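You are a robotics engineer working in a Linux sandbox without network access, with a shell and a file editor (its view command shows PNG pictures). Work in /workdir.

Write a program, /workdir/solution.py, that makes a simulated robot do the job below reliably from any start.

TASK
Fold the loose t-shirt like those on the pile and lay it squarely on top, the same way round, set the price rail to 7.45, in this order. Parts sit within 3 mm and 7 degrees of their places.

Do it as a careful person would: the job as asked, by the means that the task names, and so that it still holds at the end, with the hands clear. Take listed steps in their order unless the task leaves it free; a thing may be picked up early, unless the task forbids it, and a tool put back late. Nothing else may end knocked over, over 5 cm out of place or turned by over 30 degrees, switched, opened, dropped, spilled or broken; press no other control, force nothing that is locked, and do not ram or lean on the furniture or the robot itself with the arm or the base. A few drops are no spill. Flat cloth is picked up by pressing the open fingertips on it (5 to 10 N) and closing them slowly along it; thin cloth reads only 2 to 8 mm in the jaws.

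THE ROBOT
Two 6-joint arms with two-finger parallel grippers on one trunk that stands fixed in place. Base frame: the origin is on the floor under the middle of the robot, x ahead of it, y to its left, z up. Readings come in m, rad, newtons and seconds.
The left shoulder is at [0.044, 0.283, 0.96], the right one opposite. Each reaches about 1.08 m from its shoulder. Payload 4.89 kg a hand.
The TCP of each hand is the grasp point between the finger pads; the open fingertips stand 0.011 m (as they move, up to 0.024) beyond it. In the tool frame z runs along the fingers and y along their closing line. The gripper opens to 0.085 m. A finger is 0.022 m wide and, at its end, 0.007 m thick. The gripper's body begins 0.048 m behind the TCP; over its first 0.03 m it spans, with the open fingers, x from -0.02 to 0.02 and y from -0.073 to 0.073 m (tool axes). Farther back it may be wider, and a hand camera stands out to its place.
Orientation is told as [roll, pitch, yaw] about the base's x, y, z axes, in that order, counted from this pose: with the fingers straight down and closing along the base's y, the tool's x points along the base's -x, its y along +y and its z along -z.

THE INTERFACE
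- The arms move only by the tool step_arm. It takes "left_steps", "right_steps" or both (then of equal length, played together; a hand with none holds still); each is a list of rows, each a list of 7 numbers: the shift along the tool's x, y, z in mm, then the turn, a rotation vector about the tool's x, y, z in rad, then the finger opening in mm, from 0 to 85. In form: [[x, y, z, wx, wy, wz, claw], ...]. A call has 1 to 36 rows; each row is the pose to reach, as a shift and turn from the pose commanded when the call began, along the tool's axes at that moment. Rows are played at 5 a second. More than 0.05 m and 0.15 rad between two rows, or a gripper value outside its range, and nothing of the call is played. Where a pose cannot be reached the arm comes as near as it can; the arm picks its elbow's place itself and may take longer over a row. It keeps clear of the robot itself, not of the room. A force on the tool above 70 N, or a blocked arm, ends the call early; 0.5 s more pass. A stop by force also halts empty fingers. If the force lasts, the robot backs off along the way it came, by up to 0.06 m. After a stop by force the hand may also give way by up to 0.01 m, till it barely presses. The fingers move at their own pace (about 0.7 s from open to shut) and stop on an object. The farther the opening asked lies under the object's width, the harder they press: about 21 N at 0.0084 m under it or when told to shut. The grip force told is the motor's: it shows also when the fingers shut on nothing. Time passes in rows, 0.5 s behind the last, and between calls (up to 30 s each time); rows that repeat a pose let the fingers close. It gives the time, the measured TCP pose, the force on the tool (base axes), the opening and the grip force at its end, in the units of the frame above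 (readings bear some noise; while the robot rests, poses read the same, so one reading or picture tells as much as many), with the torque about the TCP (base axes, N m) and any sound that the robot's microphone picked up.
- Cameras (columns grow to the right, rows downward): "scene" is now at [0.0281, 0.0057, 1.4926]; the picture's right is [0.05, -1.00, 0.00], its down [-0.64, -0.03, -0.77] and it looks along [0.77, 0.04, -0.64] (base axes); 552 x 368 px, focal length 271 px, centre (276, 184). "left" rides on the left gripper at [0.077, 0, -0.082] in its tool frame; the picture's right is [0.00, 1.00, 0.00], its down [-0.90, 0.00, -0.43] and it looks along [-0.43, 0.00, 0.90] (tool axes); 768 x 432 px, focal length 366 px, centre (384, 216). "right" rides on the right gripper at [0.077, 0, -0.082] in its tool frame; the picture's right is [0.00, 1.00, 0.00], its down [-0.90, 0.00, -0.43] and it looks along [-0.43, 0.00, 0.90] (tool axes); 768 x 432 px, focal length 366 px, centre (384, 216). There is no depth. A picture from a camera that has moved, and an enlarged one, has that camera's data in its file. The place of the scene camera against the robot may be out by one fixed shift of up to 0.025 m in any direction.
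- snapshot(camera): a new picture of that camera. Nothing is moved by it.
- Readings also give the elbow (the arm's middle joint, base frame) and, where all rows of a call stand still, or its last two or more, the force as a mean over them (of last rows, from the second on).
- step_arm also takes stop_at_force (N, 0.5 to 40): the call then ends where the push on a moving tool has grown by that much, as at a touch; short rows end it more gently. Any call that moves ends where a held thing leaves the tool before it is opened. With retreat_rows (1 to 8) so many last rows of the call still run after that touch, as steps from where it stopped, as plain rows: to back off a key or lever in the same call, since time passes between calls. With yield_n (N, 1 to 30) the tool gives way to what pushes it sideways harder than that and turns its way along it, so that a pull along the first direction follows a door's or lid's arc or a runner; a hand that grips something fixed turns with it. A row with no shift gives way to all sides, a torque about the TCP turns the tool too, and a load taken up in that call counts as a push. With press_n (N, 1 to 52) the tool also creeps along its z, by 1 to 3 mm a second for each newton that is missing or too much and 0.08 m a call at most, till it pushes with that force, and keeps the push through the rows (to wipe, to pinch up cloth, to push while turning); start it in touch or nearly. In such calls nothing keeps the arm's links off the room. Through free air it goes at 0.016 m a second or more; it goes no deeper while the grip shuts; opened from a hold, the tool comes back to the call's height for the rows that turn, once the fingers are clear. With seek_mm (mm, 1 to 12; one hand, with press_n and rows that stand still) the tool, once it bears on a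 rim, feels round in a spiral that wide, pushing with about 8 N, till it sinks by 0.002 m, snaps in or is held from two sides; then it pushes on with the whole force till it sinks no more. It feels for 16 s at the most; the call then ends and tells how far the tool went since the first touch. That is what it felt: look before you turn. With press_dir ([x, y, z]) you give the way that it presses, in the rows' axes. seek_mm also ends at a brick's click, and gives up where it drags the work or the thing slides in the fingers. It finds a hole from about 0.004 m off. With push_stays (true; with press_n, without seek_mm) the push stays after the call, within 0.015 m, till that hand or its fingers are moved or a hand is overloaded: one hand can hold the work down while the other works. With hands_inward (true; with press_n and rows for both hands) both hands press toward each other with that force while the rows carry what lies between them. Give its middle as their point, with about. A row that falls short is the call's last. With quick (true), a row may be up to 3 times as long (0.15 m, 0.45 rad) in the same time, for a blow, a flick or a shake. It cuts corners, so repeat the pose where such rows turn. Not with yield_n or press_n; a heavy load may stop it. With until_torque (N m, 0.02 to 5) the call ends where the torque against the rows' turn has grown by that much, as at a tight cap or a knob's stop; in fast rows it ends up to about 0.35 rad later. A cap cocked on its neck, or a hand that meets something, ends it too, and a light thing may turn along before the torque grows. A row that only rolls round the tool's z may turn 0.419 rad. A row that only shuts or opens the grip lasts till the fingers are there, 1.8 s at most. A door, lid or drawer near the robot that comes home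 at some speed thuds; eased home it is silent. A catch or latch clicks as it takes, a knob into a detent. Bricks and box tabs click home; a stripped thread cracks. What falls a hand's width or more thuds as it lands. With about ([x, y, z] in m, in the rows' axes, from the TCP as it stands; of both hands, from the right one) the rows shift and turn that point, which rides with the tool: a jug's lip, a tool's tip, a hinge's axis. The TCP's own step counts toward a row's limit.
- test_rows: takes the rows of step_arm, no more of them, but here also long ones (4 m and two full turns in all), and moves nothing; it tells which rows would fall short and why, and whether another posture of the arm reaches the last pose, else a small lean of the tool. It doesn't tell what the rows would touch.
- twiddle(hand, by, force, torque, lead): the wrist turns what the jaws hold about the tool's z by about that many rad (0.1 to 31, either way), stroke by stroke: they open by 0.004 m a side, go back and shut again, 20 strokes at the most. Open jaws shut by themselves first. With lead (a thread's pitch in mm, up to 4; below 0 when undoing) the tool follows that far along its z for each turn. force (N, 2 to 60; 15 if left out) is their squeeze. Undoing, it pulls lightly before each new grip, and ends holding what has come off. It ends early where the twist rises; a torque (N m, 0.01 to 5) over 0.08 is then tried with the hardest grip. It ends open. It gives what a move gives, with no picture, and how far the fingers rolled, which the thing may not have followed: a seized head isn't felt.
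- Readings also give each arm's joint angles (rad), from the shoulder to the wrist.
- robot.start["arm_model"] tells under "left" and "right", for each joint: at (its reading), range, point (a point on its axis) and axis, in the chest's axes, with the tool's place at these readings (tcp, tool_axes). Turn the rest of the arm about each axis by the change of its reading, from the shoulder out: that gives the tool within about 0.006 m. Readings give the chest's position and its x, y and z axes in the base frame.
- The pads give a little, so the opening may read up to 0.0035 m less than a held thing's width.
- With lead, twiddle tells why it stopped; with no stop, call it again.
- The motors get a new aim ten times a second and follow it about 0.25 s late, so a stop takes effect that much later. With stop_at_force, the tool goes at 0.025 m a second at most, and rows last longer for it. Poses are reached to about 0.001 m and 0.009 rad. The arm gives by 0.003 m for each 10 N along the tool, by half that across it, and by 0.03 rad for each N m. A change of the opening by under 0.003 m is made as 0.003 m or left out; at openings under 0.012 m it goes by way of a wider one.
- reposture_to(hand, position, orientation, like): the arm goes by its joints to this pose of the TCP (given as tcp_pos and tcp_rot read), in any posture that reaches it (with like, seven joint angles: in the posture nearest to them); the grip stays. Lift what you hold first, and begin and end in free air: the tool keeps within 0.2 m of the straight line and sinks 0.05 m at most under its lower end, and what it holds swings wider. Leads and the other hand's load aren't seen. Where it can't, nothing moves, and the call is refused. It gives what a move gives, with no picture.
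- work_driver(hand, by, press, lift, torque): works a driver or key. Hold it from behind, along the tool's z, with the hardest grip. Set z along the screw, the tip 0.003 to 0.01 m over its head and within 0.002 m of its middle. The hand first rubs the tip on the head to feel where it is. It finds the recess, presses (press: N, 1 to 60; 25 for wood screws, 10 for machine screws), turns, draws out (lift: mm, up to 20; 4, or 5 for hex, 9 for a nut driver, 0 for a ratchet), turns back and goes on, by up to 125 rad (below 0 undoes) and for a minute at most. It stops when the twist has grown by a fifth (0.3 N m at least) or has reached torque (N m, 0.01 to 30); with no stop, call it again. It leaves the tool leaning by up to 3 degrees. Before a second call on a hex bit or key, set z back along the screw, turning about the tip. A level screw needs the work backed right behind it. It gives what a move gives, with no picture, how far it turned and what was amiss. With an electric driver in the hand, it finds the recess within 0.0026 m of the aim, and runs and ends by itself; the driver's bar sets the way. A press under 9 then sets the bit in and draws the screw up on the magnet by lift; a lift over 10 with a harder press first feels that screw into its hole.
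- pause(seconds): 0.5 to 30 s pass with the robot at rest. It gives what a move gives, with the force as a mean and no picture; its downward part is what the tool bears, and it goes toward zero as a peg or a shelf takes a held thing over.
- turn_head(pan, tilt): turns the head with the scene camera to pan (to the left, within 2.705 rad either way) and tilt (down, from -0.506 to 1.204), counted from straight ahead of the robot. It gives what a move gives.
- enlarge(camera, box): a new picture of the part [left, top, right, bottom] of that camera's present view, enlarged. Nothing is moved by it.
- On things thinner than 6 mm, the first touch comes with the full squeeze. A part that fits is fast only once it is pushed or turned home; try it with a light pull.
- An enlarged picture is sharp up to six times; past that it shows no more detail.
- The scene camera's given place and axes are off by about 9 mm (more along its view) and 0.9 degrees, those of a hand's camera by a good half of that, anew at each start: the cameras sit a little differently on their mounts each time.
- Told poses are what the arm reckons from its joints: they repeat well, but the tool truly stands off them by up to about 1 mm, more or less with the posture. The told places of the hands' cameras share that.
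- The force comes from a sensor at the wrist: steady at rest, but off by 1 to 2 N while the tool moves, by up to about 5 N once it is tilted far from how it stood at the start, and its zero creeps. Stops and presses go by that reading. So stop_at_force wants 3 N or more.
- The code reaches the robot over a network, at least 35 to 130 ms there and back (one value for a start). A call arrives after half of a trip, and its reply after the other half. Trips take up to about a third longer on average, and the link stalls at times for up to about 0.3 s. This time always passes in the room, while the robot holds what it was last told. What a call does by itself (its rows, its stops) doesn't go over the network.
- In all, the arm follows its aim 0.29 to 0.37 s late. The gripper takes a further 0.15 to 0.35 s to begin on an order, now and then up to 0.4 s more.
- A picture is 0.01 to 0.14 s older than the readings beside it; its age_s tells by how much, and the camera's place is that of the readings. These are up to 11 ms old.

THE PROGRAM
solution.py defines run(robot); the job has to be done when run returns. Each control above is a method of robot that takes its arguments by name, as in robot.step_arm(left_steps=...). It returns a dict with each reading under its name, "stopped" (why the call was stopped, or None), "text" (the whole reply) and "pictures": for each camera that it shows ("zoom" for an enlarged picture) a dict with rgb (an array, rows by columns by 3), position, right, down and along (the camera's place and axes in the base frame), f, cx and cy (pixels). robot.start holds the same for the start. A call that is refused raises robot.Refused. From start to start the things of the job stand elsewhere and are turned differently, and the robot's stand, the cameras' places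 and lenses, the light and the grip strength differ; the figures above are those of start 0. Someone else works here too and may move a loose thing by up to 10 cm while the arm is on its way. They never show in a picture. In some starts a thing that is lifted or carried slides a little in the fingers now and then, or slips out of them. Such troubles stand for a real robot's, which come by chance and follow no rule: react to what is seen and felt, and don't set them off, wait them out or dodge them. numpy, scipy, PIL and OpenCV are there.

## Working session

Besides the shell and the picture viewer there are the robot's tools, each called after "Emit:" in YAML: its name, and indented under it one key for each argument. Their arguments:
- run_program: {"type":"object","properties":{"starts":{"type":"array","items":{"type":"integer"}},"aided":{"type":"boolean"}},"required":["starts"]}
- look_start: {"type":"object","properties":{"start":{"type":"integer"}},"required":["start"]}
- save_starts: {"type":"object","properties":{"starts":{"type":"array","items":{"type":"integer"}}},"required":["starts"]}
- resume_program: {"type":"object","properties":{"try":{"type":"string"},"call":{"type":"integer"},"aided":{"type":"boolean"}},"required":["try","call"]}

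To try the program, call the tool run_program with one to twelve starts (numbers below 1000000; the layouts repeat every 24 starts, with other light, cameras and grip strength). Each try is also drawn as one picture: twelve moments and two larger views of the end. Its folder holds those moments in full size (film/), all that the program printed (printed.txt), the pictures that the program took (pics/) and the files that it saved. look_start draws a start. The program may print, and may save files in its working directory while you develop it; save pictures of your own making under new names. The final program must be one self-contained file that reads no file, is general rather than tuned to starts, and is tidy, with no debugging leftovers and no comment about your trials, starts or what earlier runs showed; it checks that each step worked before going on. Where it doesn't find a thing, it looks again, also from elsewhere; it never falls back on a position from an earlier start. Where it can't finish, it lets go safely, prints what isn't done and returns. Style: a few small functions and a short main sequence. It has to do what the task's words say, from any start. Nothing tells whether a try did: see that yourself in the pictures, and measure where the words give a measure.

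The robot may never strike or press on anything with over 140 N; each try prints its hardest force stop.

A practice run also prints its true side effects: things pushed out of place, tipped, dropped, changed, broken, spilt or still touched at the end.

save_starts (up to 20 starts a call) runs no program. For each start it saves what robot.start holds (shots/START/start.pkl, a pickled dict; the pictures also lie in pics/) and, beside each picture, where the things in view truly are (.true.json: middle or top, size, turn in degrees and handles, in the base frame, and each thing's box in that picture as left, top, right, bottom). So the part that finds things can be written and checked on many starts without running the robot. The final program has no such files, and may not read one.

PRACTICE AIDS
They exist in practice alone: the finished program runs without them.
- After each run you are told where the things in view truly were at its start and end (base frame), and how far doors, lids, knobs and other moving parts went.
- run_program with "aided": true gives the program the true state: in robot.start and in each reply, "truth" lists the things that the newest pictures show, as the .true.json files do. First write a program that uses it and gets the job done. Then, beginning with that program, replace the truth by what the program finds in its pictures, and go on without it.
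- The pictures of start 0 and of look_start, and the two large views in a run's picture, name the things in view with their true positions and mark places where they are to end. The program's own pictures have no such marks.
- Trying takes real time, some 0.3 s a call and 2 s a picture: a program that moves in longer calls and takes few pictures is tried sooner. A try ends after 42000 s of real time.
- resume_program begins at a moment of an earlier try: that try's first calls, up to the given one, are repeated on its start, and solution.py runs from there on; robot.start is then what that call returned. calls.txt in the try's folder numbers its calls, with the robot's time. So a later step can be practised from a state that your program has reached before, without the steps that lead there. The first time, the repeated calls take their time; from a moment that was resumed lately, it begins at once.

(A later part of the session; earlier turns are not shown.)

```bash
cd /workdir && cat src/f_tiles.py dev/x2.py dev/hooks.py dev/build.sh dev/ed.py dev/mont.py dev/zm.sh dev/zsel.py dev/rect.py dev/off.py; ls runs | tail -20
```

```text
# ---------------------------------------------------------------- the price rail

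PRICE = {'green': 'pound sign', 'red': '7', 'black': 'point', 'blue': '4', 'purple': '5'}
TILE, RAIL = block(0.030, 0.015, 0, 0.052), block(0.2, 0.052, 0, 0.026)
RAIL_HEIGHT, POCKET_PITCH, GRIP_HEIGHT = 0.026, 0.038, 0.033
ANY_ANGLE = radians([0, 45, 90, 135])


def find_rail(cell, views):
    """The rail, with u running to the robot's right."""
    rail = cell.find(views, 'wood', RAIL, [-np.pi / 2], 0.003)
    if not rail:
        raise Failed('the price rail was not found')
    return rail


def reads_rightward(cell):
    """Whether the rail's lettered front is the side that faces the robot."""
    rail = find_rail(cell, cell.survey())
    cell.arms.park()
    view = cell.zoom(rail.xy, 0.5)
    face = view.sample(view.shade, rail.points(np.array([[(u, -0.026, h) for u in np.arange(-0.065, 0.065, 0.001)] for h in (0.009, 0.012, 0.015)])))
    contrast = np.median(abs(face - ndimage.gaussian_filter1d(face, 5)))
    print('label', contrast)
    return contrast > 0.025


def find_tile(cell, colour, views):
    return cell.find(views, colour, TILE, ANY_ANGLE, 0.0018, neck=1)


def over(hand, place, height, opening):
    """A hand above a tile's place, its jaws closing across the tile's faces."""
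    outward = bearing(place.xy - ARM_BASE[hand])
    return Pose(place(0, 0, height), aim(outward + wrapped(place.angle - outward, np.pi)), opening)


def pick_tile(cell, hand, colour, tile):
    """Homes in on the tile with the hand camera, takes it by its faces and lifts it."""
    arms = cell.arms
    for _ in range(5):
        tile = tile or find_tile(cell, colour, cell.survey())
        if not tile:
            break
        seen = find_tile(cell, colour, [cell.look_from(over(hand, tile, 0.11, 60), hand)])
        print('  ', colour, tile.xy, seen and (seen.xy, np.degrees(seen.angle).round()))
        if not seen or np.linalg.norm(seen.xy - tile.xy) > 0.015:
            tile = seen
            continue
        tile = seen if cell.errors[hand].any() else Place(tile.xy, seen.angle)
        arms.move(hand, over(hand, tile, 0.062, 30))
        if arms.move(hand, over(hand, tile, GRIP_HEIGHT, 30), step=0.005, stop_at_force=5):
            arms.move(hand, *[over(hand, tile, GRIP_HEIGHT, opening) for opening in (20, 6, 6, 6)])
            arms.lift(0.11, [hand])
            if holds_tile(arms, hand):
                return
        arms.let_go([hand])
        tile = None
    raise Failed(f'the {PRICE[colour]} tile could not be picked up')


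def holds_tile(arms, hand):
    return 10 < arms.width(hand) < 18


def set_down(arms, hand, place, floor):
    """Lowers the held tile until it stands on something; gives the height of its foot."""
    arms.move(hand, over(hand, place, 0.11, 6), over(hand, place, GRIP_HEIGHT + floor + 0.008, 6))
    arms.move(hand, over(hand, place, GRIP_HEIGHT - 0.006, 6), step=0.003, stop_at_force=4)
    return arms.pose[hand].tip[2] - GRIP_HEIGHT


def clear_tiles(cell, pile):
    """Stands the tiles that are in the way of the shirt or the pile aside."""
    def out_of_the_way(x, y):
        return (y < -0.06) & ((x < min(pile.xy[0], 0.95) - 0.18) | (y < pile.xy[1] - 0.16))

    for colour in PRICE:
        tile = find_tile(cell, colour, cell.survey())
        if tile and not out_of_the_way(*tile.xy):
            hand = 'right' if cell.arms.reaches('right', over('right', tile, 0.11, 0)) else 'left'
            within_reach = np.linalg.norm(RASTER[..., :2] - ARM_BASE[hand], axis=-1) < 0.88
            spot = cell.free_spot(within_reach & out_of_the_way(RASTER[..., 0] + 0.01, RASTER[..., 1] + 0.01), tile.xy, 0.04)
            pick_tile(cell, hand, colour, tile)
            print('   parked', spot, set_down(cell.arms, hand, Place(spot, 0), 0))
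            cell.arms.let_go([hand])


def seat_tile(cell, rail, u):
    """Looks at the rail from close by and stands the held tile in the pocket at u."""
    arms = cell.arms
    rail = find_rail(cell, [cell.look_from(Pose(rail(0, 0.035, 0.13), aim(rail.angle + np.pi / 2), 6))])
    foot = set_down(arms, 'right', Place(rail(u), rail.angle), RAIL_HEIGHT)
    print('   rail', rail.xy, np.degrees(rail.angle).round(1), 'foot %.4f' % foot, arms.reply['right_contact_force'])
    if foot > RAIL_HEIGHT - 0.006:
        arms.play([{'right': arms.pose['right']}] * 3, press_n=8, seek_mm=4)
        print('   sought', arms.pose['right'].tip[2] - GRIP_HEIGHT, arms.reply['text'][:200])
    arms.let_go(['right'])
    return rail


def set_price(cell, rightward):
    rail = find_rail(cell, cell.survey())
    for pocket, colour in enumerate(PRICE if rightward else reversed(PRICE)):
        pick_tile(cell, 'right', colour, None)
        rail = seat_tile(cell, rail, (pocket - 2) * POCKET_PITCH)


def run(robot):
    cell=Cell(robot); arms=cell.arms; e=cell.near_edge
    home=find_pile(cell); rightward=reads_rightward(cell)
    clear_tiles(cell,home)
    try:
        shirt=find_shirt(cell,'open',0)
        for k in range(2):
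            if crowding(shirt)<0.235: break
            draw_rightward(cell,shirt,(0.16,-0.13),0.2); shirt=find_shirt(cell,'open',shirt.angle)
        fold_side(cell,shirt,-1)
        shirt=find_shirt(cell,'half',shirt.angle)
        for k in range(2):
            if crowding(shirt)<0.065: break
            draw_rightward(cell,shirt,(0.16,-0.06),0.025); shirt=find_shirt(cell,'half',shirt.angle)
        fold_side(cell,shirt,1)
        shirt=find_shirt(cell,'strip',shirt.angle)
        for k in range(2):
            if abs(shirt.xy[0]-e+0.03)<0.007 and abs(shirt.angle)<radians(4): break
            slide(cell,'left',shirt(0.1,0,0.006),shirt.angle,[shirt,Place((e-0.028,0.17),-0.15*shirt.angle)],4); shirt=find_shirt(cell,'strip',0)
        fold_hem(cell,shirt)
        packet=find_shirt(cell,'packet',0); cell.zoom(packet.xy,0.4)
        turn_packet(cell,packet)
        packet=find_shirt(cell,'packet',radians(165)); cell.zoom(packet.xy,0.4)
        pile=bring_pile_near(cell,home)
        lay_on_pile(cell,find_crease(cell,packet),pile)
        arms.park(); cell.zoom(pile.xy,0.35)
        return_pile(cell,home); cell.zoom(home.xy,0.35)
    except Exception as x:
        import traceback; traceback.print_exc(limit=-1); arms.let_go()
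    set_price(cell,rightward)
    arms.park(); cell.zoom(RAIL_SIDE,0.5)

np.set_printoptions(precision=3,suppress=True,linewidth=200)
_play=Arms.play
def play(self,rows,**o):
    ok=_play(self,rows,**o)
    if not ok and 'stop_at_force' not in o:
        print('  NOT ARRIVED t=%.0f'%self.reply['t'],self.reply['stopped'],o,*['%s want %s got %s'%(h,g.tip,self.measured(h).tip) for h,g in rows[-1].items()])
    return ok
Arms.play=play
_find_shirt=find_shirt
def find_shirt(cell,stage,angle):
    import pickle
    pickle.dump(cell.errors,open('errors.pkl','wb'))
    return _find_shirt(cell,stage,angle)
cd /workdir; cat src/[a-y]_*.py > solution.py; if [ -n "$1" ]; then cat dev/hooks.py "$@" >> solution.py; else cat src/z_main.py >> solution.py; fi; python3 -m py_compile solution.py
def sub(f,a,b):
    f='/workdir/'+f; s=open(f).read(); assert a in s,(f,a); open(f,'w').write(s.replace(a,b))
def between(f,a,b,new):
    f='/workdir/'+f; s=open(f).read(); i=s.index(a); j=s.index(b,i) if b else len(s); open(f,'w').write(s[:i]+new+s[j:])
import sys
from PIL import Image, ImageDraw
cols=int(sys.argv[1]); W=int(sys.argv[2]); fs=sys.argv[3:]
ims=[Image.open(f).convert('RGB') for f in fs]
ims=[m.resize((W,int(m.size[1]*W/m.size[0])),Image.LANCZOS) for m in ims]
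H=max(m.size[1] for m in ims)
o=Image.new('RGB',(W*cols,H*((len(ims)+cols-1)//cols)))
for i,m in enumerate(ims):
    ImageDraw.Draw(m).text((3,3),'/'.join(fs[i].split('/')[-3:]),fill=(255,0,0))
    o.paste(m,((i%cols)*W,(i//cols)*H))
o.save('/workdir/pics/m.png')
# zm.sh COLS WIDTH SKIP run-dirs... : montage of the zoom pictures after the first SKIP of each run, one run per row
c=$1; w=$2; k=$3; shift 3; python3 - "$c" "$w" "$k" "$@" <<'P'
import sys,glob
from PIL import Image, ImageDraw
c,w,k=map(int,sys.argv[1:4]); rows=[]
for d in sys.argv[4:]:
    fs=sorted(glob.glob(d+'/pics/*zoom*.png'))[k:]
    for i in range(0,len(fs),c): rows.append(fs[i:i+c])
h=w*2//3; o=Image.new('RGB',(w*c,h*len(rows)))
for r,fs in enumerate(rows):
    for i,f in enumerate(fs):
        m=Image.open(f).convert('RGB').resize((w,h),Image.LANCZOS); ImageDraw.Draw(m).text((3,3),f.split('/')[-3][4:]+' '+f.split('/')[-1][:3],fill=(255,0,0)); o.paste(m,(i*w,r*h))
o.save('/workdir/pics/m.png')
P
# zsel.py COLS WIDTH maxspan run-dirs: montage of the close zooms (large focal length) of each run
import sys,glob,json,subprocess
fs=[]
for d in sys.argv[4:]:
    g=[f for f in sorted(glob.glob(d+'/pics/*zoom*.png')) if json.load(open(f[:-4]+'.json'))['f']>552/float(sys.argv[3])]
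    fs+=g
subprocess.run(['python3','/workdir/dev/mont.py',sys.argv[1],sys.argv[2]]+fs)
import sys,glob; sys.path.insert(0,'/workdir/dev')
from off import *
exec(''.join(open(f).read() for f in sorted(glob.glob('/workdir/src/[a-y]_*.py'))))
def rectified(v,P,shape,u0=0.48,u1=-0.04,w=0.15,res=0.001,h=0.004):
    U,Vv=np.meshgrid(np.arange(u0,u1,-res),np.arange(w,-w,-res),indexing='ij')
    im=np.clip(v.sample(v.picture['rgb'],P.points(np.stack([U,Vv,np.full_like(U,h)],-1))),0,255).astype(np.uint8)
    cv2.polylines(im,[cv2.convexHull(np.stack([(w-shape[:,1])/res,(u0-shape[:,0])/res],-1).astype(np.int32))],True,(255,255,255))
    return im
if __name__=='__main__':
    ims=[]
    for a in sys.argv[1:]:
        f,stage,ang=a.split(':'); v=View(load(f),'scene',np.zeros(6))
        m,P=min((fit(v,b,STAGES[stage],[radians(float(ang))]) for b in blobs(v.mask('yellow'),3,2000)[:1]),key=lambda f:f[0]); ims.append(rectified(v,P,STAGES[stage]))
    cv2.imwrite('/workdir/pics/m.png',np.hstack(ims)[:,:,::-1])
import json,pickle,numpy as np,cv2
def truth(i):
    th={}
    for c in ('left','right','scene'):
        for t in json.load(open(f'/workdir/shots/{i}/pics/000_{c}.true.json'))['things']:
            th.setdefault(t['name'],{}).update(t)
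    return th
def start(i): return pickle.load(open(f'/workdir/shots/{i}/start.pkl','rb'))
def load(f):
    d=json.load(open(f[:-4]+'.json')); d={k:(np.array(v) if isinstance(v,list) else v) for k,v in d.items()}
    d['rgb']=cv2.imread(f)[:,:,::-1].copy(); return d
def proj(pic,P):
    d=np.asarray(P,float)-pic['position']; z=d@pic['along']
    return np.stack([pic['cx']+pic['f']*(d@pic['right'])/z,pic['cy']+pic['f']*(d@pic['down'])/z],-1)
def ortho(pic,z,x0,x1,y0,y1,res=0.002):
    X,Y=np.meshgrid(np.arange(x1,x0,-res),np.arange(y1,y0,-res),indexing='ij')
    uv=proj(pic,np.stack([X,Y,np.full_like(X,z)],-1)).astype(np.float32)-0.5
    return cv2.remap(pic['rgb'],uv[...,0],uv[...,1],cv2.INTER_LINEAR)
def grid(im,x0,x1,y0,y1,res,step=0.1):
    im=im.copy()
    for x in np.arange(np.ceil(x0/step)*step,x1,step):
        r=int(round((x1-x)/res)); im[r:r+1,::3]=255; cv2.putText(im,'%.2f'%x,(0,r),0,0.35,(255,0,0))
    for y in np.arange(np.ceil(y0/step)*step,y1,step):
        c=int(round((y1-y)/res)); im[::3,c:c+1]=255; cv2.putText(im,'%.2f'%y,(c,10),0,0.35,(255,0,0))
    return im
016_start5
016_start6
016_start7
016_start8
016_start9
017x_start0
018_start11
018_start13
018_start17
018_start18
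018_start2
018_start23
018_start3
018_start4
019_start0
019_start10
019_start17
019_start18
019_start2
019_start4
```

```bash
cd /workdir && ls runs/019_start0 runs/019_start0/pics runs/019_start0/film; cat runs/019_start0/printed.txt; cat start0/pics/000_scene.json | head -50; cat shots/0/pics/000_scene.true.json | python3 -m json.tool | head -150 | tr -d ' \n'
```

```text
runs/019_start0:
calls.txt
errors.pkl
film
film.png
pics
printed.txt
solution.py

runs/019_start0/film:
00_0s.png
01_17s.png
02_41s.png
03_57s.png
04_82s.png
05_108s.png
06_145s.png
07_179s.png
08_230s.png
09_289s.png
10_358s.png
11_401s.png

runs/019_start0/pics:
000_left.json
000_left.png
000_right.json
000_right.png
000_scene.json
000_scene.png
002_scene.json
002_scene.png
004_zoom.json
004_zoom.png
005_zoom.json
005_zoom.png
008_right.json
008_right.png
010_right.json
010_right.png
013_right.json
013_right.png
016_right.json
016_right.png
020_zoom.json
020_zoom.png
026_zoom.json
026_zoom.png
029_zoom.json
029_zoom.png
031_zoom.json
031_zoom.png
033_zoom.json
033_zoom.png
035_zoom.json
035_zoom.png
037_zoom.json
037_zoom.png
040_zoom.json
040_zoom.png
042_zoom.json
042_zoom.png
045_right.json
045_right.png
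057_zoom.json
057_zoom.png
060_zoom.json
060_zoom.png
071_zoom.json
071_zoom.png
078_zoom.json
078_zoom.png
089_zoom.json
089_zoom.png
096_zoom.json
096_zoom.png
107_zoom.json
107_zoom.png
108_zoom.json
108_zoom.png
116_zoom.json
116_zoom.png
117_zoom.json
117_zoom.png
124_zoom.json
124_zoom.png
126_zoom.json
126_zoom.png
134_zoom.json
134_zoom.png
140_zoom.json
140_zoom.png
142_zoom.json
142_zoom.png
149_zoom.json
149_zoom.png
150_zoom.json
150_zoom.png
152_zoom.json
152_zoom.png
154_zoom.json
154_zoom.png
156_right.json
156_right.png
163_right.json
163_right.png
171_zoom.json
171_zoom.png
173_right.json
173_right.png
180_right.json
180_right.png
188_zoom.json
188_zoom.png
190_right.json
190_right.png
196_right.json
196_right.png
203_zoom.json
203_zoom.png
205_right.json
205_right.png
212_right.json
212_right.png
220_zoom.json
220_zoom.png
222_right.json
222_right.png
228_right.json
228_right.png
235_zoom.json
235_zoom.png
pile [ 0.945 -0.195] 30.018463818727852 t 39.9
label 0.101132154
   blue [0.687 0.026] (array([0.687, 0.025]), np.float64(173.0))
   parked [ 0.748 -0.072  0.   ] -0.00033995300010977725
open misfit 0.7 [0.633 0.227] 2.3 t 68.7
   widths 4.4 3.5
   widths 4.0 3.5
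half misfit 4.5 [0.635 0.227] 2.9 t 89.7
   goal [0.665 0.108] 15.075946594859493
half misfit 3.8 [0.665 0.116] 14.2 t 102.7
   widths 4.4 3.5
   widths 4.4 3.5
strip misfit 6.1 [0.665 0.115] 12.7 t 124.2
strip misfit 3.6 [0.561 0.169] -0.5 t 139.4
   widths 4.0 4.8
  NOT ARRIVED t=153 None {} left want [0.461 0.236 0.09 ] got [0.469 0.236 0.106] right want [0.461 0.103 0.09 ] got [0.462 0.101 0.085]
   widths 4.0 4.4
packet misfit 7.1 [0.737 0.169] -0.2 t 165.4
packet misfit 5.2 [0.785 0.216] 167.7 t 184.4
   goal [ 0.945 -0.128] 21.509231909363926
pile [ 0.946 -0.126] 20.30224816837629 t 197.7
   crease 0.11399213690886859 0.10334780658424504 -0.0029262536774828443 length 0.26039235629105506 width 0.20096654269411043
   widths 5.3 7.7
   widths 3.5 5.3
pile [ 0.951 -0.128] 20.677342995950177 t 235.4
   push -95.2150488624267 0.06801662605882355 -0.015340561142737009 0.105 35.0
pile [ 0.95  -0.199] 18.951013579338287 t 250.3
   green [ 0.724 -0.428] (array([ 0.725, -0.429]), np.float64(49.0))
   rail [ 0.726 -0.258] -89.3 foot 0.0202 [-0.8, 0.3, 0.3]
   sought 0.005360105749709049 t: 288.6
left_tcp_pos: [0.5696, 0.678, 1.0219]
left_tcp_rot: [0.0, 0.0, -0.002]
left_contact_force: [-0.2, -0.1, 0.0]
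left_mean force: [-0.17, -0.16, 0.01]
left_wrist_torque: [0.02, 0.0, 0.0]
left_wid
   red [ 0.649 -0.093] (array([ 0.649, -0.094]), np.float64(42.0))
   rail [ 0.719 -0.26 ] -89.9 foot 0.0213 [-0.8, -0.5, 0.9]
  NOT ARRIVED t=318 stopped in row 3 (right hand): it sank and bears again, or is held from two sides; the commanded pose is now the measured one {'press_n': 8, 'seek_mm': 4} right want [ 0.718 -0.221  0.054] got [ 0.719 -0.221  0.043]
   sought 0.00955995300001558 t: 318.5
left_tcp_pos: [0.5698, 0.6782, 1.0218]
left_tcp_rot: [0.0, 0.0, -0.002]
left_contact_force: [-0.4, -0.1, 0.2]
left_mean force: [-0.33, -0.1, 0.32]
left_wrist_torque: [0.01, -0.02, -0.01]
left
   black [ 0.649 -0.343] (array([ 0.645, -0.343]), np.float64(61.0))
   rail [ 0.719 -0.258] -89.8 foot 0.0131 [0.0, 0.9, 1.3]
   blue [ 0.748 -0.071] (array([ 0.748, -0.072]), np.float64(-0.0))
   rail [ 0.718 -0.258] -89.7 foot 0.0249 [-0.6, -0.4, 1.4]
  NOT ARRIVED t=371 stopped in row 3 (right hand): it sank and bears again, or is held from two sides; the commanded pose is now the measured one {'press_n': 8, 'seek_mm': 4} right want [ 0.718 -0.296  0.058] got [ 0.718 -0.295  0.046]
   sought 0.012560528747664584 t: 371.2
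left_tcp_pos: [0.5699, 0.6784, 1.0215]
left_tcp_rot: [0.0, 0.0, -0.002]
left_contact_force: [-0.3, 0.1, 0.4]
left_mean force: [-0.13, -0.04, 0.48]
left_wrist_torque: [0.0, -0.02, 0.0]
left_wi
   purple [ 0.644 -0.275] (array([ 0.643, -0.275]), np.float64(-47.0))
   rail [ 0.718 -0.254] -90.1 foot 0.0123 [-0.8, -0.1, 2.0]
{"position": [0.0281, 0.0057, 1.4926], "right": [0.0496, -0.9988, 0.0], "down": [-0.638, -0.0317, -0.7694], "along": [0.7684, 0.0382, -0.6388], "f": 271.0, "cx": 276.0, "cy": 184.0, "age_s": 0.038}{"time_s":0.0,"things":[{"name":"yellowt-shirt","centre":[0.864,0.236,0.742],"corners":[[0.639,0.061,0.742],[0.988,-0.012,0.743],[0.97,0.492,0.743],[0.627,0.394,0.742]],"top_z":0.748,"own_corners":[[0.639,0.061,0.742],[0.627,0.394,0.742],[0.97,0.492,0.743],[0.988,-0.012,0.743]],"lies_open":1.0,"neck":[1.067,0.243,0.742],"box":[175,160,291,232]},{"name":"pricerail","centre":[0.727,-0.258,0.753],"size":[0.2,0.052,0.026],"yaw":-89.0,"tilt":0,"foot_top_z":[0.74,0.766],"box":[326,208,384,224]},{"name":"greenpoundtile","centre":[0.725,-0.429,0.766],"size":[0.03,0.015,0.052],"yaw":48.0,"tilt":0,"foot_top_z":[0.74,0.792],"box":[395,207,408,223]},{"name":"redseventile","centre":[0.65,-0.094,0.766],"size":[0.03,0.015,0.052],"yaw":-138.0,"tilt":0,"foot_top_z":[0.74,0.792],"box":[307,219,316,235]},{"name":"blackpointtile","centre":[0.646,-0.343,0.766],
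```

View /workdir/start0/pics/000_scene.png

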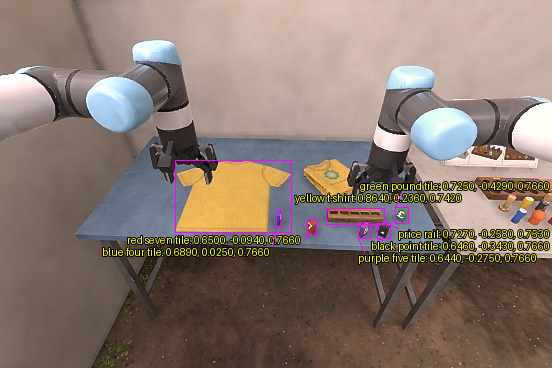

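View /workdir/runs/019_start0/film.png

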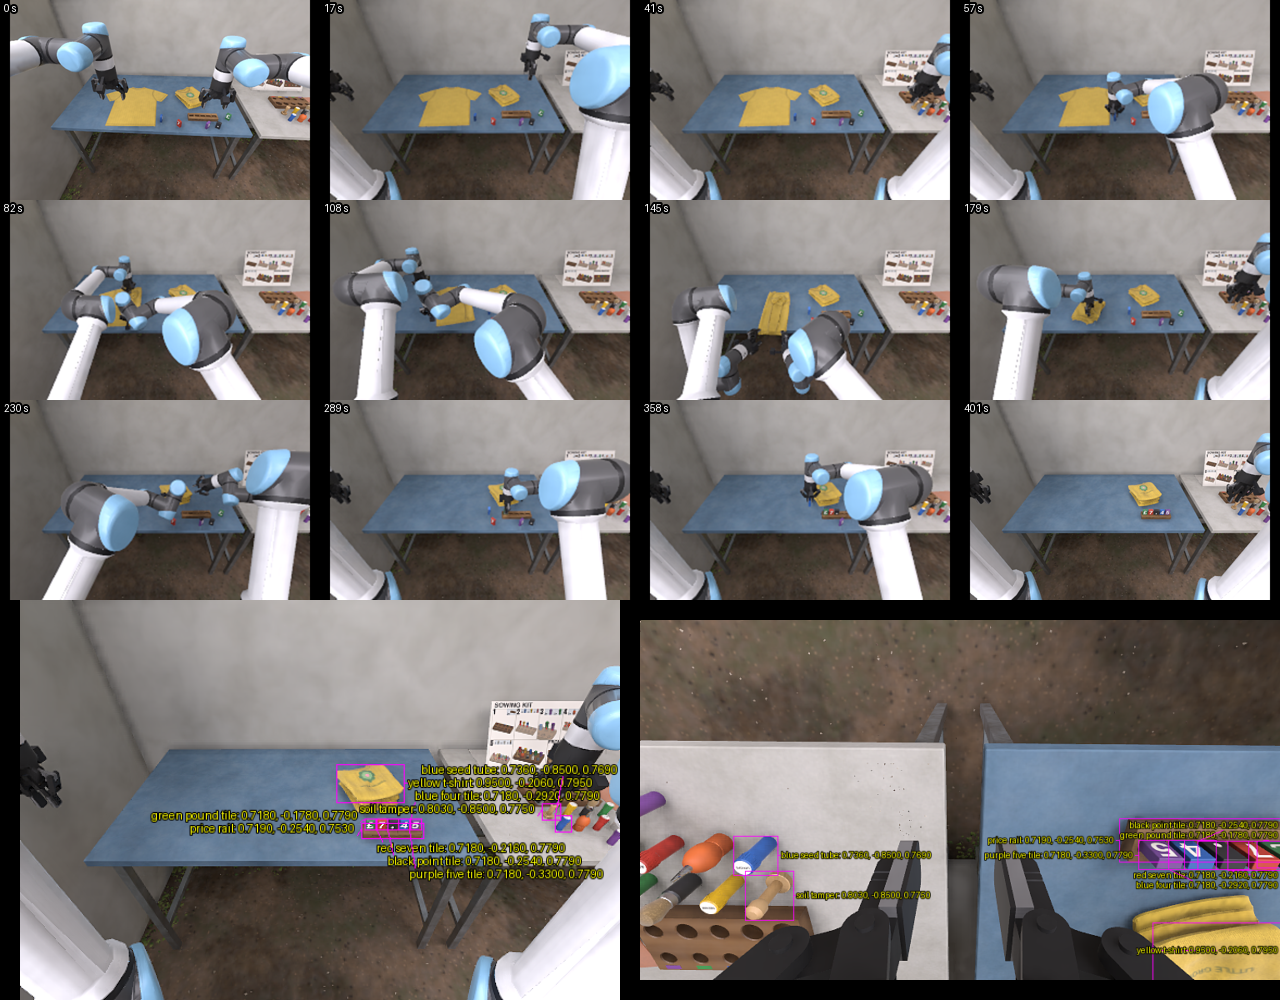

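```bash
cd /workdir && cat runs/019_start0/calls.txt | cut -c1-150 | sed -n '55,150p'; cat runs/019_start18/printed.txt | cut -c1-200
```

```text
55 85.4 s step_arm
56 89.7 s step_arm
57 89.8 s enlarge
58 93.2 s step_arm
59 94.2 s step_arm
60 97.7 s step_arm
61 99.0 s step_arm
62 102.7 s step_arm
63 102.8 s enlarge
64 108.3 s step_arm
65 109.3 s step_arm
66 112.2 s step_arm
67 116.3 s step_arm
68 119.2 s step_arm
69 120.1 s step_arm
70 124.2 s step_arm
71 124.3 s enlarge
72 128.7 s step_arm
73 130.6 s step_arm
74 134.0 s step_arm
75 135.2 s step_arm
76 139.4 s step_arm
77 139.5 s enlarge
78 145.3 s step_arm
79 147.6 s step_arm
80 149.7 s step_arm
81 152.8 s step_arm
82 157.5 s step_arm
83 160.4 s step_arm
84 161.3 s step_arm
85 165.4 s step_arm
86 165.5 s enlarge
87 165.7 s enlarge
88 169.9 s step_arm
89 171.8 s step_arm
90 179.1 s step_arm
91 180.4 s step_arm
92 184.4 s step_arm
93 184.5 s enlarge
94 184.7 s enlarge
95 188.2 s step_arm
96 189.3 s step_arm
97 192.1 s step_arm
98 193.4 s step_arm
99 197.7 s step_arm
100 197.9 s enlarge
101 198.9 s step_arm
102 199.2 s enlarge
103 203.8 s step_arm
104 204.8 s step_arm
105 207.7 s step_arm
106 211.8 s step_arm
107 217.9 s step_arm
108 218.1 s enlarge
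109 224.2 s step_arm
110 227.8 s step_arm
111 229.8 s step_arm
112 234.3 s step_arm
113 234.4 s enlarge
114 235.4 s step_arm
115 235.6 s enlarge
116 240.2 s step_arm
117 243.5 s step_arm
118 244.4 s step_arm
119 245.7 s step_arm
120 250.3 s step_arm
121 250.3 s enlarge
122 250.6 s enlarge
123 252.4 s step_arm
124 252.5 s enlarge
125 253.6 s step_arm
126 253.7 s enlarge
127 255.9 s step_arm
128 256.0 s snapshot
129 257.9 s step_arm
130 259.8 s step_arm
131 261.9 s step_arm
132 263.0 s step_arm
133 265.3 s step_arm
134 265.4 s snapshot
135 268.9 s step_arm
136 270.7 s step_arm
137 288.6 s step_arm
138 290.7 s step_arm
139 291.8 s step_arm
140 294.9 s step_arm
141 295.0 s enlarge
142 299.0 s step_arm
143 299.1 s snapshot
144 300.9 s step_arm
145 302.8 s step_arm
146 305.1 s step_arm
147 306.2 s step_arm
148 308.3 s step_arm
149 308.4 s snapshot
150 312.0 s step_arm
pile [ 0.97  -0.271] -33.622175681466366 t 38.4
label 0.10566926
   red [0.657 0.016] (array([0.657, 0.015]), np.float64(24.0))
   parked [ 0.658 -0.072  0.   ] -0.0006998942503612937
   blue [ 0.73  -0.013] (array([ 0.731, -0.014]), np.float64(43.0))
   parked [ 0.758 -0.102  0.   ] -9.989425036124877e-05
open misfit 0.8 [0.646 0.297] -4.6 t 93.6
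   goal [0.634 0.22 ] 3.4959022360852945
open misfit 1.2 [0.64  0.258] -0.9 t 106.8
   goal [0.634 0.218] 3.2746171016939605
open misfit 1.3 [0.638 0.235] 1.3 t 119.5
   widths 3.6 3.2
   widths 3.2 3.2
half misfit 6.9 [0.645 0.233] 2.1 t 142.9
   goal [0.667 0.108] 15.013612840833138
half misfit 20.1 [1.044 0.353] 203.2 t 158.5
   goal [ 0.757 -0.231] 233.0412264994748
  NOT ARRIVED t=170 None {'press_n': 4} left want [ 0.669 -0.131  0.008] got [ 0.727  0.055 -0.004]
  NOT ARRIVED t=171 None {} left want [0.727 0.055 0.12 ] got [0.723 0.054 0.002]
  NOT ARRIVED t=172 None {} left want [0.723 0.054 0.12 ] got [0.721 0.054 0.041]
half misfit 31.1 [1.003 0.143] 199.8 t 176.4
  NOT ARRIVED t=181 None {} left want [ 0.776 -0.193  0.093] got [0.704 0.109 0.151] right want [ 1.035 -0.012  0.09 ] got [ 0.873 -0.211  0.142]
  NOT ARRIVED t=183 None {} left want [ 0.776 -0.193  0.011] got [0.713 0.076 0.136] right want [ 1.035 -0.012  0.008] got [ 0.873 -0.21   0.141]
strip misfit 18.7 [0.982 0.13 ] 203.1 t 188.7
  NOT ARRIVED t=197 None {'press_n': 4} left want [0.657 0.119 0.002] got [ 0.832  0.146 -0.009]
strip misfit 18.2 [ 0.602 -0.066] 37.7 t 204.6
strip misfit 22.3 [0.548 0.132] 3.6 t 219.8
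   widths 2.4 4.0
   widths 2.4 4.0
packet misfit 12.5 [0.72  0.134] -9.4 t 245.8
packet misfit 12.4 [0.766 0.217] 174.0 t 263.6
   goal [ 0.951 -0.071] 2.1188912159266864
pile [ 0.955 -0.061] 3.7734464981100846 t 278.4
   crease 0.10111559915959915 0.11241064530797061 0.003540299311529063 length 0.251469666271166 width 0.28671601735038027
  NOT ARRIVED t=285 None {} left want [0.865 0.264 0.088] got [0.865 0.264 0.085] right want [0.864 0.155 0.088] got [0.853 0.132 0.092]
  NOT ARRIVED t=286 None {} left want [0.865 0.264 0.006] got [0.864 0.264 0.045] right want [0.864 0.155 0.006] got [0.855 0.139 0.06 ]
  NOT ARRIVED t=289 None {} left want [0.864 0.264 0.12 ] got [0.864 0.264 0.12 ] right want [0.855 0.139 0.12 ] got [0.853 0.139 0.089]
  NOT ARRIVED t=294 None {} left want [0.57 0.68 0.26] got [0.569 0.679 0.261] right want [ 0.57 -0.58  0.26] got [ 0.565 -0.581  0.246]
pile [ 0.948 -0.06 ] 4.689611002524443 t 295.7
   push -84.15287229486763 0.09 0.025 0.10099999999999999 54.0
pile [ 0.944 -0.146] -4.120731008518696 t 311.4
   push -78.35078166218437 0.09 0.025 0.09899999999999999 20.0
pile [ 0.948 -0.232] -12.298020302272578 t 325.8
   push -60.98807610134497 0.0446485397725717 0.025 0.109 0.0
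pile [ 0.961 -0.271] -14.846885912566833 t 338.8
   green [ 0.616 -0.187] (array([ 0.615, -0.187]), np.float64(97.0))
   rail [ 0.687 -0.238] -81.7 foot 0.0274 [-0.1, 0.3, -1.3]
   sought 0.01679996474994408 t: 378.9
left_tcp_pos: [0.5689, 0.6789, 1.0253]
left_tcp_rot: [0.002, 0.004, 0.0]
left_contact_force: [-0.1, -0.3, 0.4]
left_mean force: [-0.04, -0.27, 0.38]
left_wrist_torque: [0.05, 0.01, -0.02]
lef
   red [ 0.64 -0.1 ] (array([ 0.64 , -0.101]), np.float64(117.0))
   rail [ 0.686 -0.238] -81.9 foot 0.0227 [0.4, 0.5, -1.1]
   sought 0.01249981200025066 t: 424.5
left_tcp_pos: [0.5689, 0.679, 1.0252]
left_tcp_rot: [0.002, 0.004, 0.0]
left_contact_force: [-0.5, 0.0, 0.5]
left_mean force: [-0.09, -0.02, 0.39]
left_wrist_torque: [0.0, -0.04, -0.01]
left_
   black [ 0.624 -0.301] (array([ 0.62 , -0.302]), np.float64(70.0))
   rail [ 0.685 -0.239] -82.4 foot 0.0204 [0.0, 0.7, -0.7]
   sought 0.009899906000125386 t: 468.6
left_tcp_pos: [0.5689, 0.6788, 1.0253]
left_tcp_rot: [0.002, 0.004, 0.0]
left_contact_force: [0.0, 0.6, 1.1]
left_mean force: [0.02, 0.38, 1.02]
left_wrist_torque: [-0.08, 0.01, -0.01]
left_w
Traceback (most recent call last):
  File "solution.py", line 849, in run
    set_price(cell,rightward)
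    ~~~~~~~~~^^^^^^^^^^^^^^^^
  File "solution.py", line 802, in set_price
    pick_tile(cell, 'right', colour, None)
    ~~~~~~~~~^^^^^^^^^^^^^^^^^^^^^^^^^^^^^
  File "solution.py", line 756, in pick_tile
    raise Failed(f'the {PRICE[colour]} tile could not be picked up')
<run_path>.Failed: the 4 tile could not be picked up
```

```bash
cd /workdir && ls runs/019_start18/pics/*zoom*.png | tr '\n' ' ' ; bash dev/zm.sh 4 460 10 runs/019_start18 && python3 -c "
from PIL import Image
m=Image.open('/workdir/pics/m.png'); m.crop((0,0,m.size[0],306*3)).save('/workdir/pics/m.png')"
```

```text
runs/019_start18/pics/004_zoom.png runs/019_start18/pics/005_zoom.png runs/019_start18/pics/020_zoom.png runs/019_start18/pics/026_zoom.png runs/019_start18/pics/029_zoom.png runs/019_start18/pics/031_zoom.png runs/019_start18/pics/033_zoom.png runs/019_start18/pics/035_zoom.png runs/019_start18/pics/037_zoom.png runs/019_start18/pics/053_zoom.png runs/019_start18/pics/055_zoom.png runs/019_start18/pics/057_zoom.png runs/019_start18/pics/073_zoom.png runs/019_start18/pics/075_zoom.png runs/019_start18/pics/083_zoom.png runs/019_start18/pics/091_zoom.png runs/019_start18/pics/102_zoom.png runs/019_start18/pics/109_zoom.png runs/019_start18/pics/118_zoom.png runs/019_start18/pics/124_zoom.png runs/019_start18/pics/132_zoom.png runs/019_start18/pics/139_zoom.png runs/019_start18/pics/150_zoom.png runs/019_start18/pics/151_zoom.png runs/019_start18/pics/158_zoom.png runs/019_start18/pics/159_zoom.png runs/019_start18/pics/166_zoom.png runs/019_start18/pics/168_zoom.png runs/019_start18/pics/176_zoom.png runs/019_start18/pics/178_zoom.png runs/019_start18/pics/185_zoom.png runs/019_start18/pics/192_zoom.png runs/019_start18/pics/199_zoom.png runs/019_start18/pics/200_zoom.png runs/019_start18/pics/202_zoom.png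 runs/019_start18/pics/204_zoom.png runs/019_start18/pics/221_zoom.png runs/019_start18/pics/238_zoom.png runs/019_start18/pics/255_zoom.png runs/019_start18/pics/256_zoom.png 
```

View /workdir/pics/m.png

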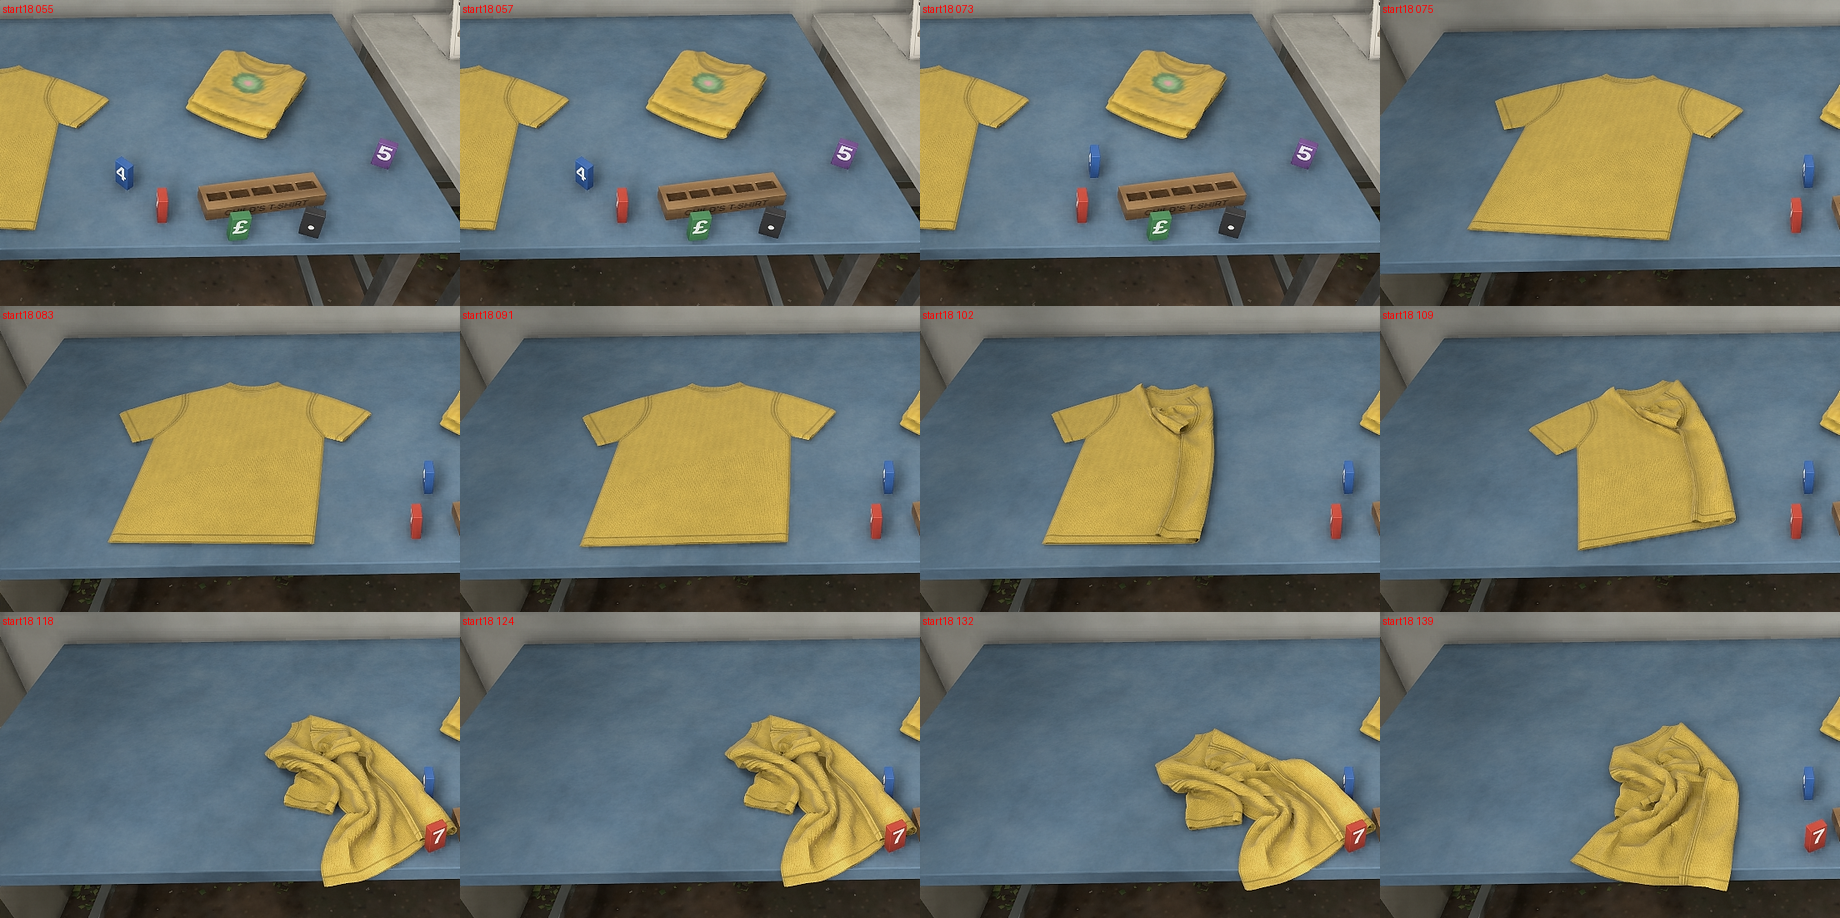

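```bash
cd /workdir && python3 dev/zsel.py 4 480 0.45 runs/019_start0 runs/019_start2 runs/019_start4 runs/019_start10; for s in 2 4 10 17; do echo == $s; grep -v '^left_\|^lef' runs/019_start$s/printed.txt | cut -c1-170 | head -32; done
```

```text
== 2
pile [ 1.009 -0.223] -3.588234436565682 t 39.2
label 0.10815358
   green [ 0.674 -0.054] (array([ 0.675, -0.054]), np.float64(213.0))
   parked [ 0.65  -0.102  0.   ] -0.0005599530001096642
   blue [ 0.631 -0.043] (array([ 0.631, -0.044]), np.float64(72.0))
   parked [ 0.632 -0.15   0.   ] -0.00025995300010969724
open misfit 0.8 [0.661 0.201] -0.9 t 120.2
   widths 3.1 3.1
   widths 3.1 3.1
half misfit 5.5 [0.665 0.198] -0.2 t 141.6
   goal [0.656 0.087] 11.246365427215144
half misfit 2.9 [0.654 0.1  ] 8.3 t 155.9
   widths 3.6 3.1
   widths 3.6 3.1
strip misfit 5.1 [0.657 0.102] 7.5 t 177.6
strip misfit 3.3 [0.57  0.161] -1.5 t 192.7
   widths 3.9 3.9
  NOT ARRIVED t=206 None {} left want [0.463 0.227 0.09 ] got [0.47  0.225 0.104] right want [0.463 0.094 0.09 ] got [0.463 0.093 0.085]
   widths 3.6 3.6
packet misfit 6.4 [0.747 0.162] -3.9 t 219.7
packet misfit 5.8 [0.783 0.214] 162.5 t 237.2
   goal [ 0.953 -0.068] 3.620588278171716
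pile [ 0.951 -0.055] 3.481488260174975 t 251.9
   crease 0.11841963039479539 0.11314861933378818 -0.004172737274712415 length 0.2586581528557129 width 0.20228870055155423
   widths 4.8 5.6
   widths 3.9 5.3
pile [ 0.955 -0.056] 2.78023976966942 t 288.9
   push -72.19651531605399 0.09 0.007904059962818484 0.103 26.0
pile [ 0.978 -0.145] 3.9768992156045893 t 304.4
   push -68.73205331833077 0.08386546682653664 0.010076060763891214 0.103 16.0
pile [ 1.004 -0.228] 2.9124750243282906 t 320.0
   green [ 0.65  -0.102] (array([ 0.65 , -0.102]), np.float64(0.0))
== 4
pile [ 0.915 -0.208] -6.92409893527709 t 36.3
label 0.10156536
open misfit 0.9 [0.64  0.225] 1.0 t 50.9
   widths 3.2 3.6
   widths 3.2 3.6
half misfit 4.8 [0.641 0.224] 1.4 t 72.2
   goal [0.664 0.103] 14.055095721274016
half misfit 3.7 [0.663 0.111] 12.6 t 87.3
   widths 4.4 2.7
   widths 4.0 2.7
strip misfit 4.8 [0.663 0.103] 11.7 t 110.6
strip misfit 3.2 [0.562 0.166] -0.4 t 124.1
strip misfit 4.1 [0.568 0.17 ] -1.0 t 136.6
   widths 4.0 4.4
  NOT ARRIVED t=149 None {} left want [0.463 0.236 0.09 ] got [0.471 0.237 0.106] right want [0.463 0.103 0.09 ] got [0.463 0.103 0.085]
   widths 4.0 4.4
packet misfit 5.5 [0.735 0.172] 1.8 t 162.0
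packet misfit 4.6 [0.794 0.216] 169.1 t 180.6
   goal [ 0.915 -0.134] -1.462049467638545
pile [ 0.916 -0.135] -1.043036641331944 t 193.5
   crease 0.11578470346709244 0.09943630224095588 -0.003020053655645019 length 0.26497521144970426 width 0.2034867044057011
   widths 7.2 6.0
   widths 4.8 5.2
pile [ 0.922 -0.136] -0.8905385536152653 t 233.9
   push -95.50548718609025 0.07292241259857511 0.009242085380368094 0.103 29.999999999999996
pile [ 0.9   -0.209] -10.723255774213932 t 248.5
   green [ 0.637 -0.165] (array([ 0.635, -0.164]), np.float64(38.0))
   rail [ 0.699 -0.238] -87.1 foot 0.0186 [-0.3, -0.3, -0.8]
   red [ 0.627 -0.299] (array([ 0.624, -0.298]), np.float64(138.0))
   rail [ 0.698 -0.238] -86.7 foot 0.0132 [-0.4, -0.3, 0.4]
   black [ 0.666 -0.406] (array([ 0.666, -0.406]), np.float64(44.0))
   rail [ 0.698 -0.238] -86.7 foot 0.0233 [0.3, -0.1, 0.0]
== 10
pile [ 0.953 -0.142] 23.22011552876807 t 36.1
label 0.10254753
   red [0.713 0.07 ] (array([0.712, 0.069]), np.float64(-79.0))
   parked [ 0.696 -0.072  0.   ] 0.0012399060001252737
   black [0.792 0.026] (array([0.791, 0.026]), np.float64(51.0))
   parked [ 0.696 -0.184  0.   ] 0.0002401409994829129
   blue [0.853 0.122] (array([0.85 , 0.119]), np.float64(-63.0))
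   parked [ 0.68  -0.156  0.   ] -0.0004599999999999882
   purple [ 0.745 -0.012] (array([ 0.745, -0.013]), np.float64(89.0))
   parked [ 0.682 -0.232  0.   ] 0.0008399530001096667
open misfit 1.1 [0.695 0.384] -8.9 t 133.4
   goal [0.693 0.236] 6.474697013614879
open misfit 1.5 [0.69  0.283] 1.2 t 149.0
   goal [0.692 0.235] 6.197400027551632
open misfit 1.7 [0.693 0.251] 4.2 t 163.9
   widths 3.9 3.7
   widths 3.7 3.7
half misfit 3.0 [0.693 0.25 ] 3.9 t 185.4
   goal [0.724 0.12 ] 17.31382255086895
half misfit 2.7 [0.724 0.125] 17.1 t 199.5
   widths 4.4 3.7
   widths 3.7 3.7
strip misfit 4.0 [0.723 0.126] 15.3 t 223.2
strip misfit 2.2 [0.612 0.168] 1.6 t 236.8
strip misfit 2.0 [0.613 0.168] 1.6 t 249.8
   widths 4.4 7.1000000000000005
   widths 3.9 5.5
packet misfit 5.9 [0.801 0.166] 4.8 t 276.7
packet misfit 5.1 [0.837 0.216] 172.2 t 294.3
   goal [ 0.952 -0.113] 19.643075093699245
pile [ 0.953 -0.114] 19.300630546722477 t 308.1
   crease 0.12203573730649461 0.10428631267283511 -0.0028477813208534555 length 0.274315454488143 width 0.2022602178232914
== 17
pile [ 1.029 -0.228] 2.504328435477248 t 37.8
label 0.13359892
   red [ 0.75  -0.053] (array([ 0.749, -0.053]), np.float64(44.0))
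   parked [ 0.7  -0.08  0.  ] -0.00021985900023499538
   blue [ 0.806 -0.327] (array([ 0.806, -0.325]), np.float64(60.0))
   parked [ 0.806 -0.398  0.   ] -0.00071970625119952
   purple [ 0.779 -0.258] (array([ 0.779, -0.257]), np.float64(105.0))
   parked [ 0.752 -0.38   0.   ] -0.0012196475019975173
open misfit 0.7 [0.642 0.285] -8.2 t 108.1
   goal [0.625 0.202] 0.3859085821487686
open misfit 0.8 [0.631 0.228] -2.5 t 122.9
   goal [0.625 0.201] 0.23242922483344203
open misfit 1.1 [0.629 0.213] -1.1 t 135.5
   widths 3.6 3.2
   widths 3.2 3.2
half misfit 6.4 [0.634 0.211] -1.2 t 157.3
   goal [0.657 0.089] 11.506948183366708
half misfit 4.9 [0.656 0.091] 11.1 t 172.9
   widths 4.0 2.7
   widths 3.6 2.7
strip misfit 5.1 [0.657 0.091] 12.1 t 193.4
strip misfit 3.4 [0.565 0.168] -1.1 t 206.2
   widths 4.4 6.0
  NOT ARRIVED t=220 None {} left want [0.463 0.234 0.09 ] got [0.47  0.235 0.105] right want [0.463 0.101 0.09 ] got [0.464 0.1   0.087]
   widths 4.4 3.6
packet misfit 8.0 [0.754 0.166] 0.6 t 232.7
packet misfit 5.5 [0.791 0.223] 177.0 t 251.2
   goal [ 0.954 -0.068] 3.9252164217738628
  NOT ARRIVED t=264 stopped in row 3 (right hand): the held thing left the tool; the commanded pose is now the measured one {} right want [ 0.959 -0.051  0.12 ] got [ 0.9
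pile [ 0.956 -0.061] 4.305013130199837 t 268.3
   crease 0.1174327198649388 0.11164384808499224 -0.0027117489935471056 length 0.2618073846848711 width 0.19290056493436053
  NOT ARRIVED t=274 None {} left want [0.903 0.269 0.088] got [0.886 0.293 0.097] right want [0.892 0.161 0.088] got [0.87  0.112 0.099]
```

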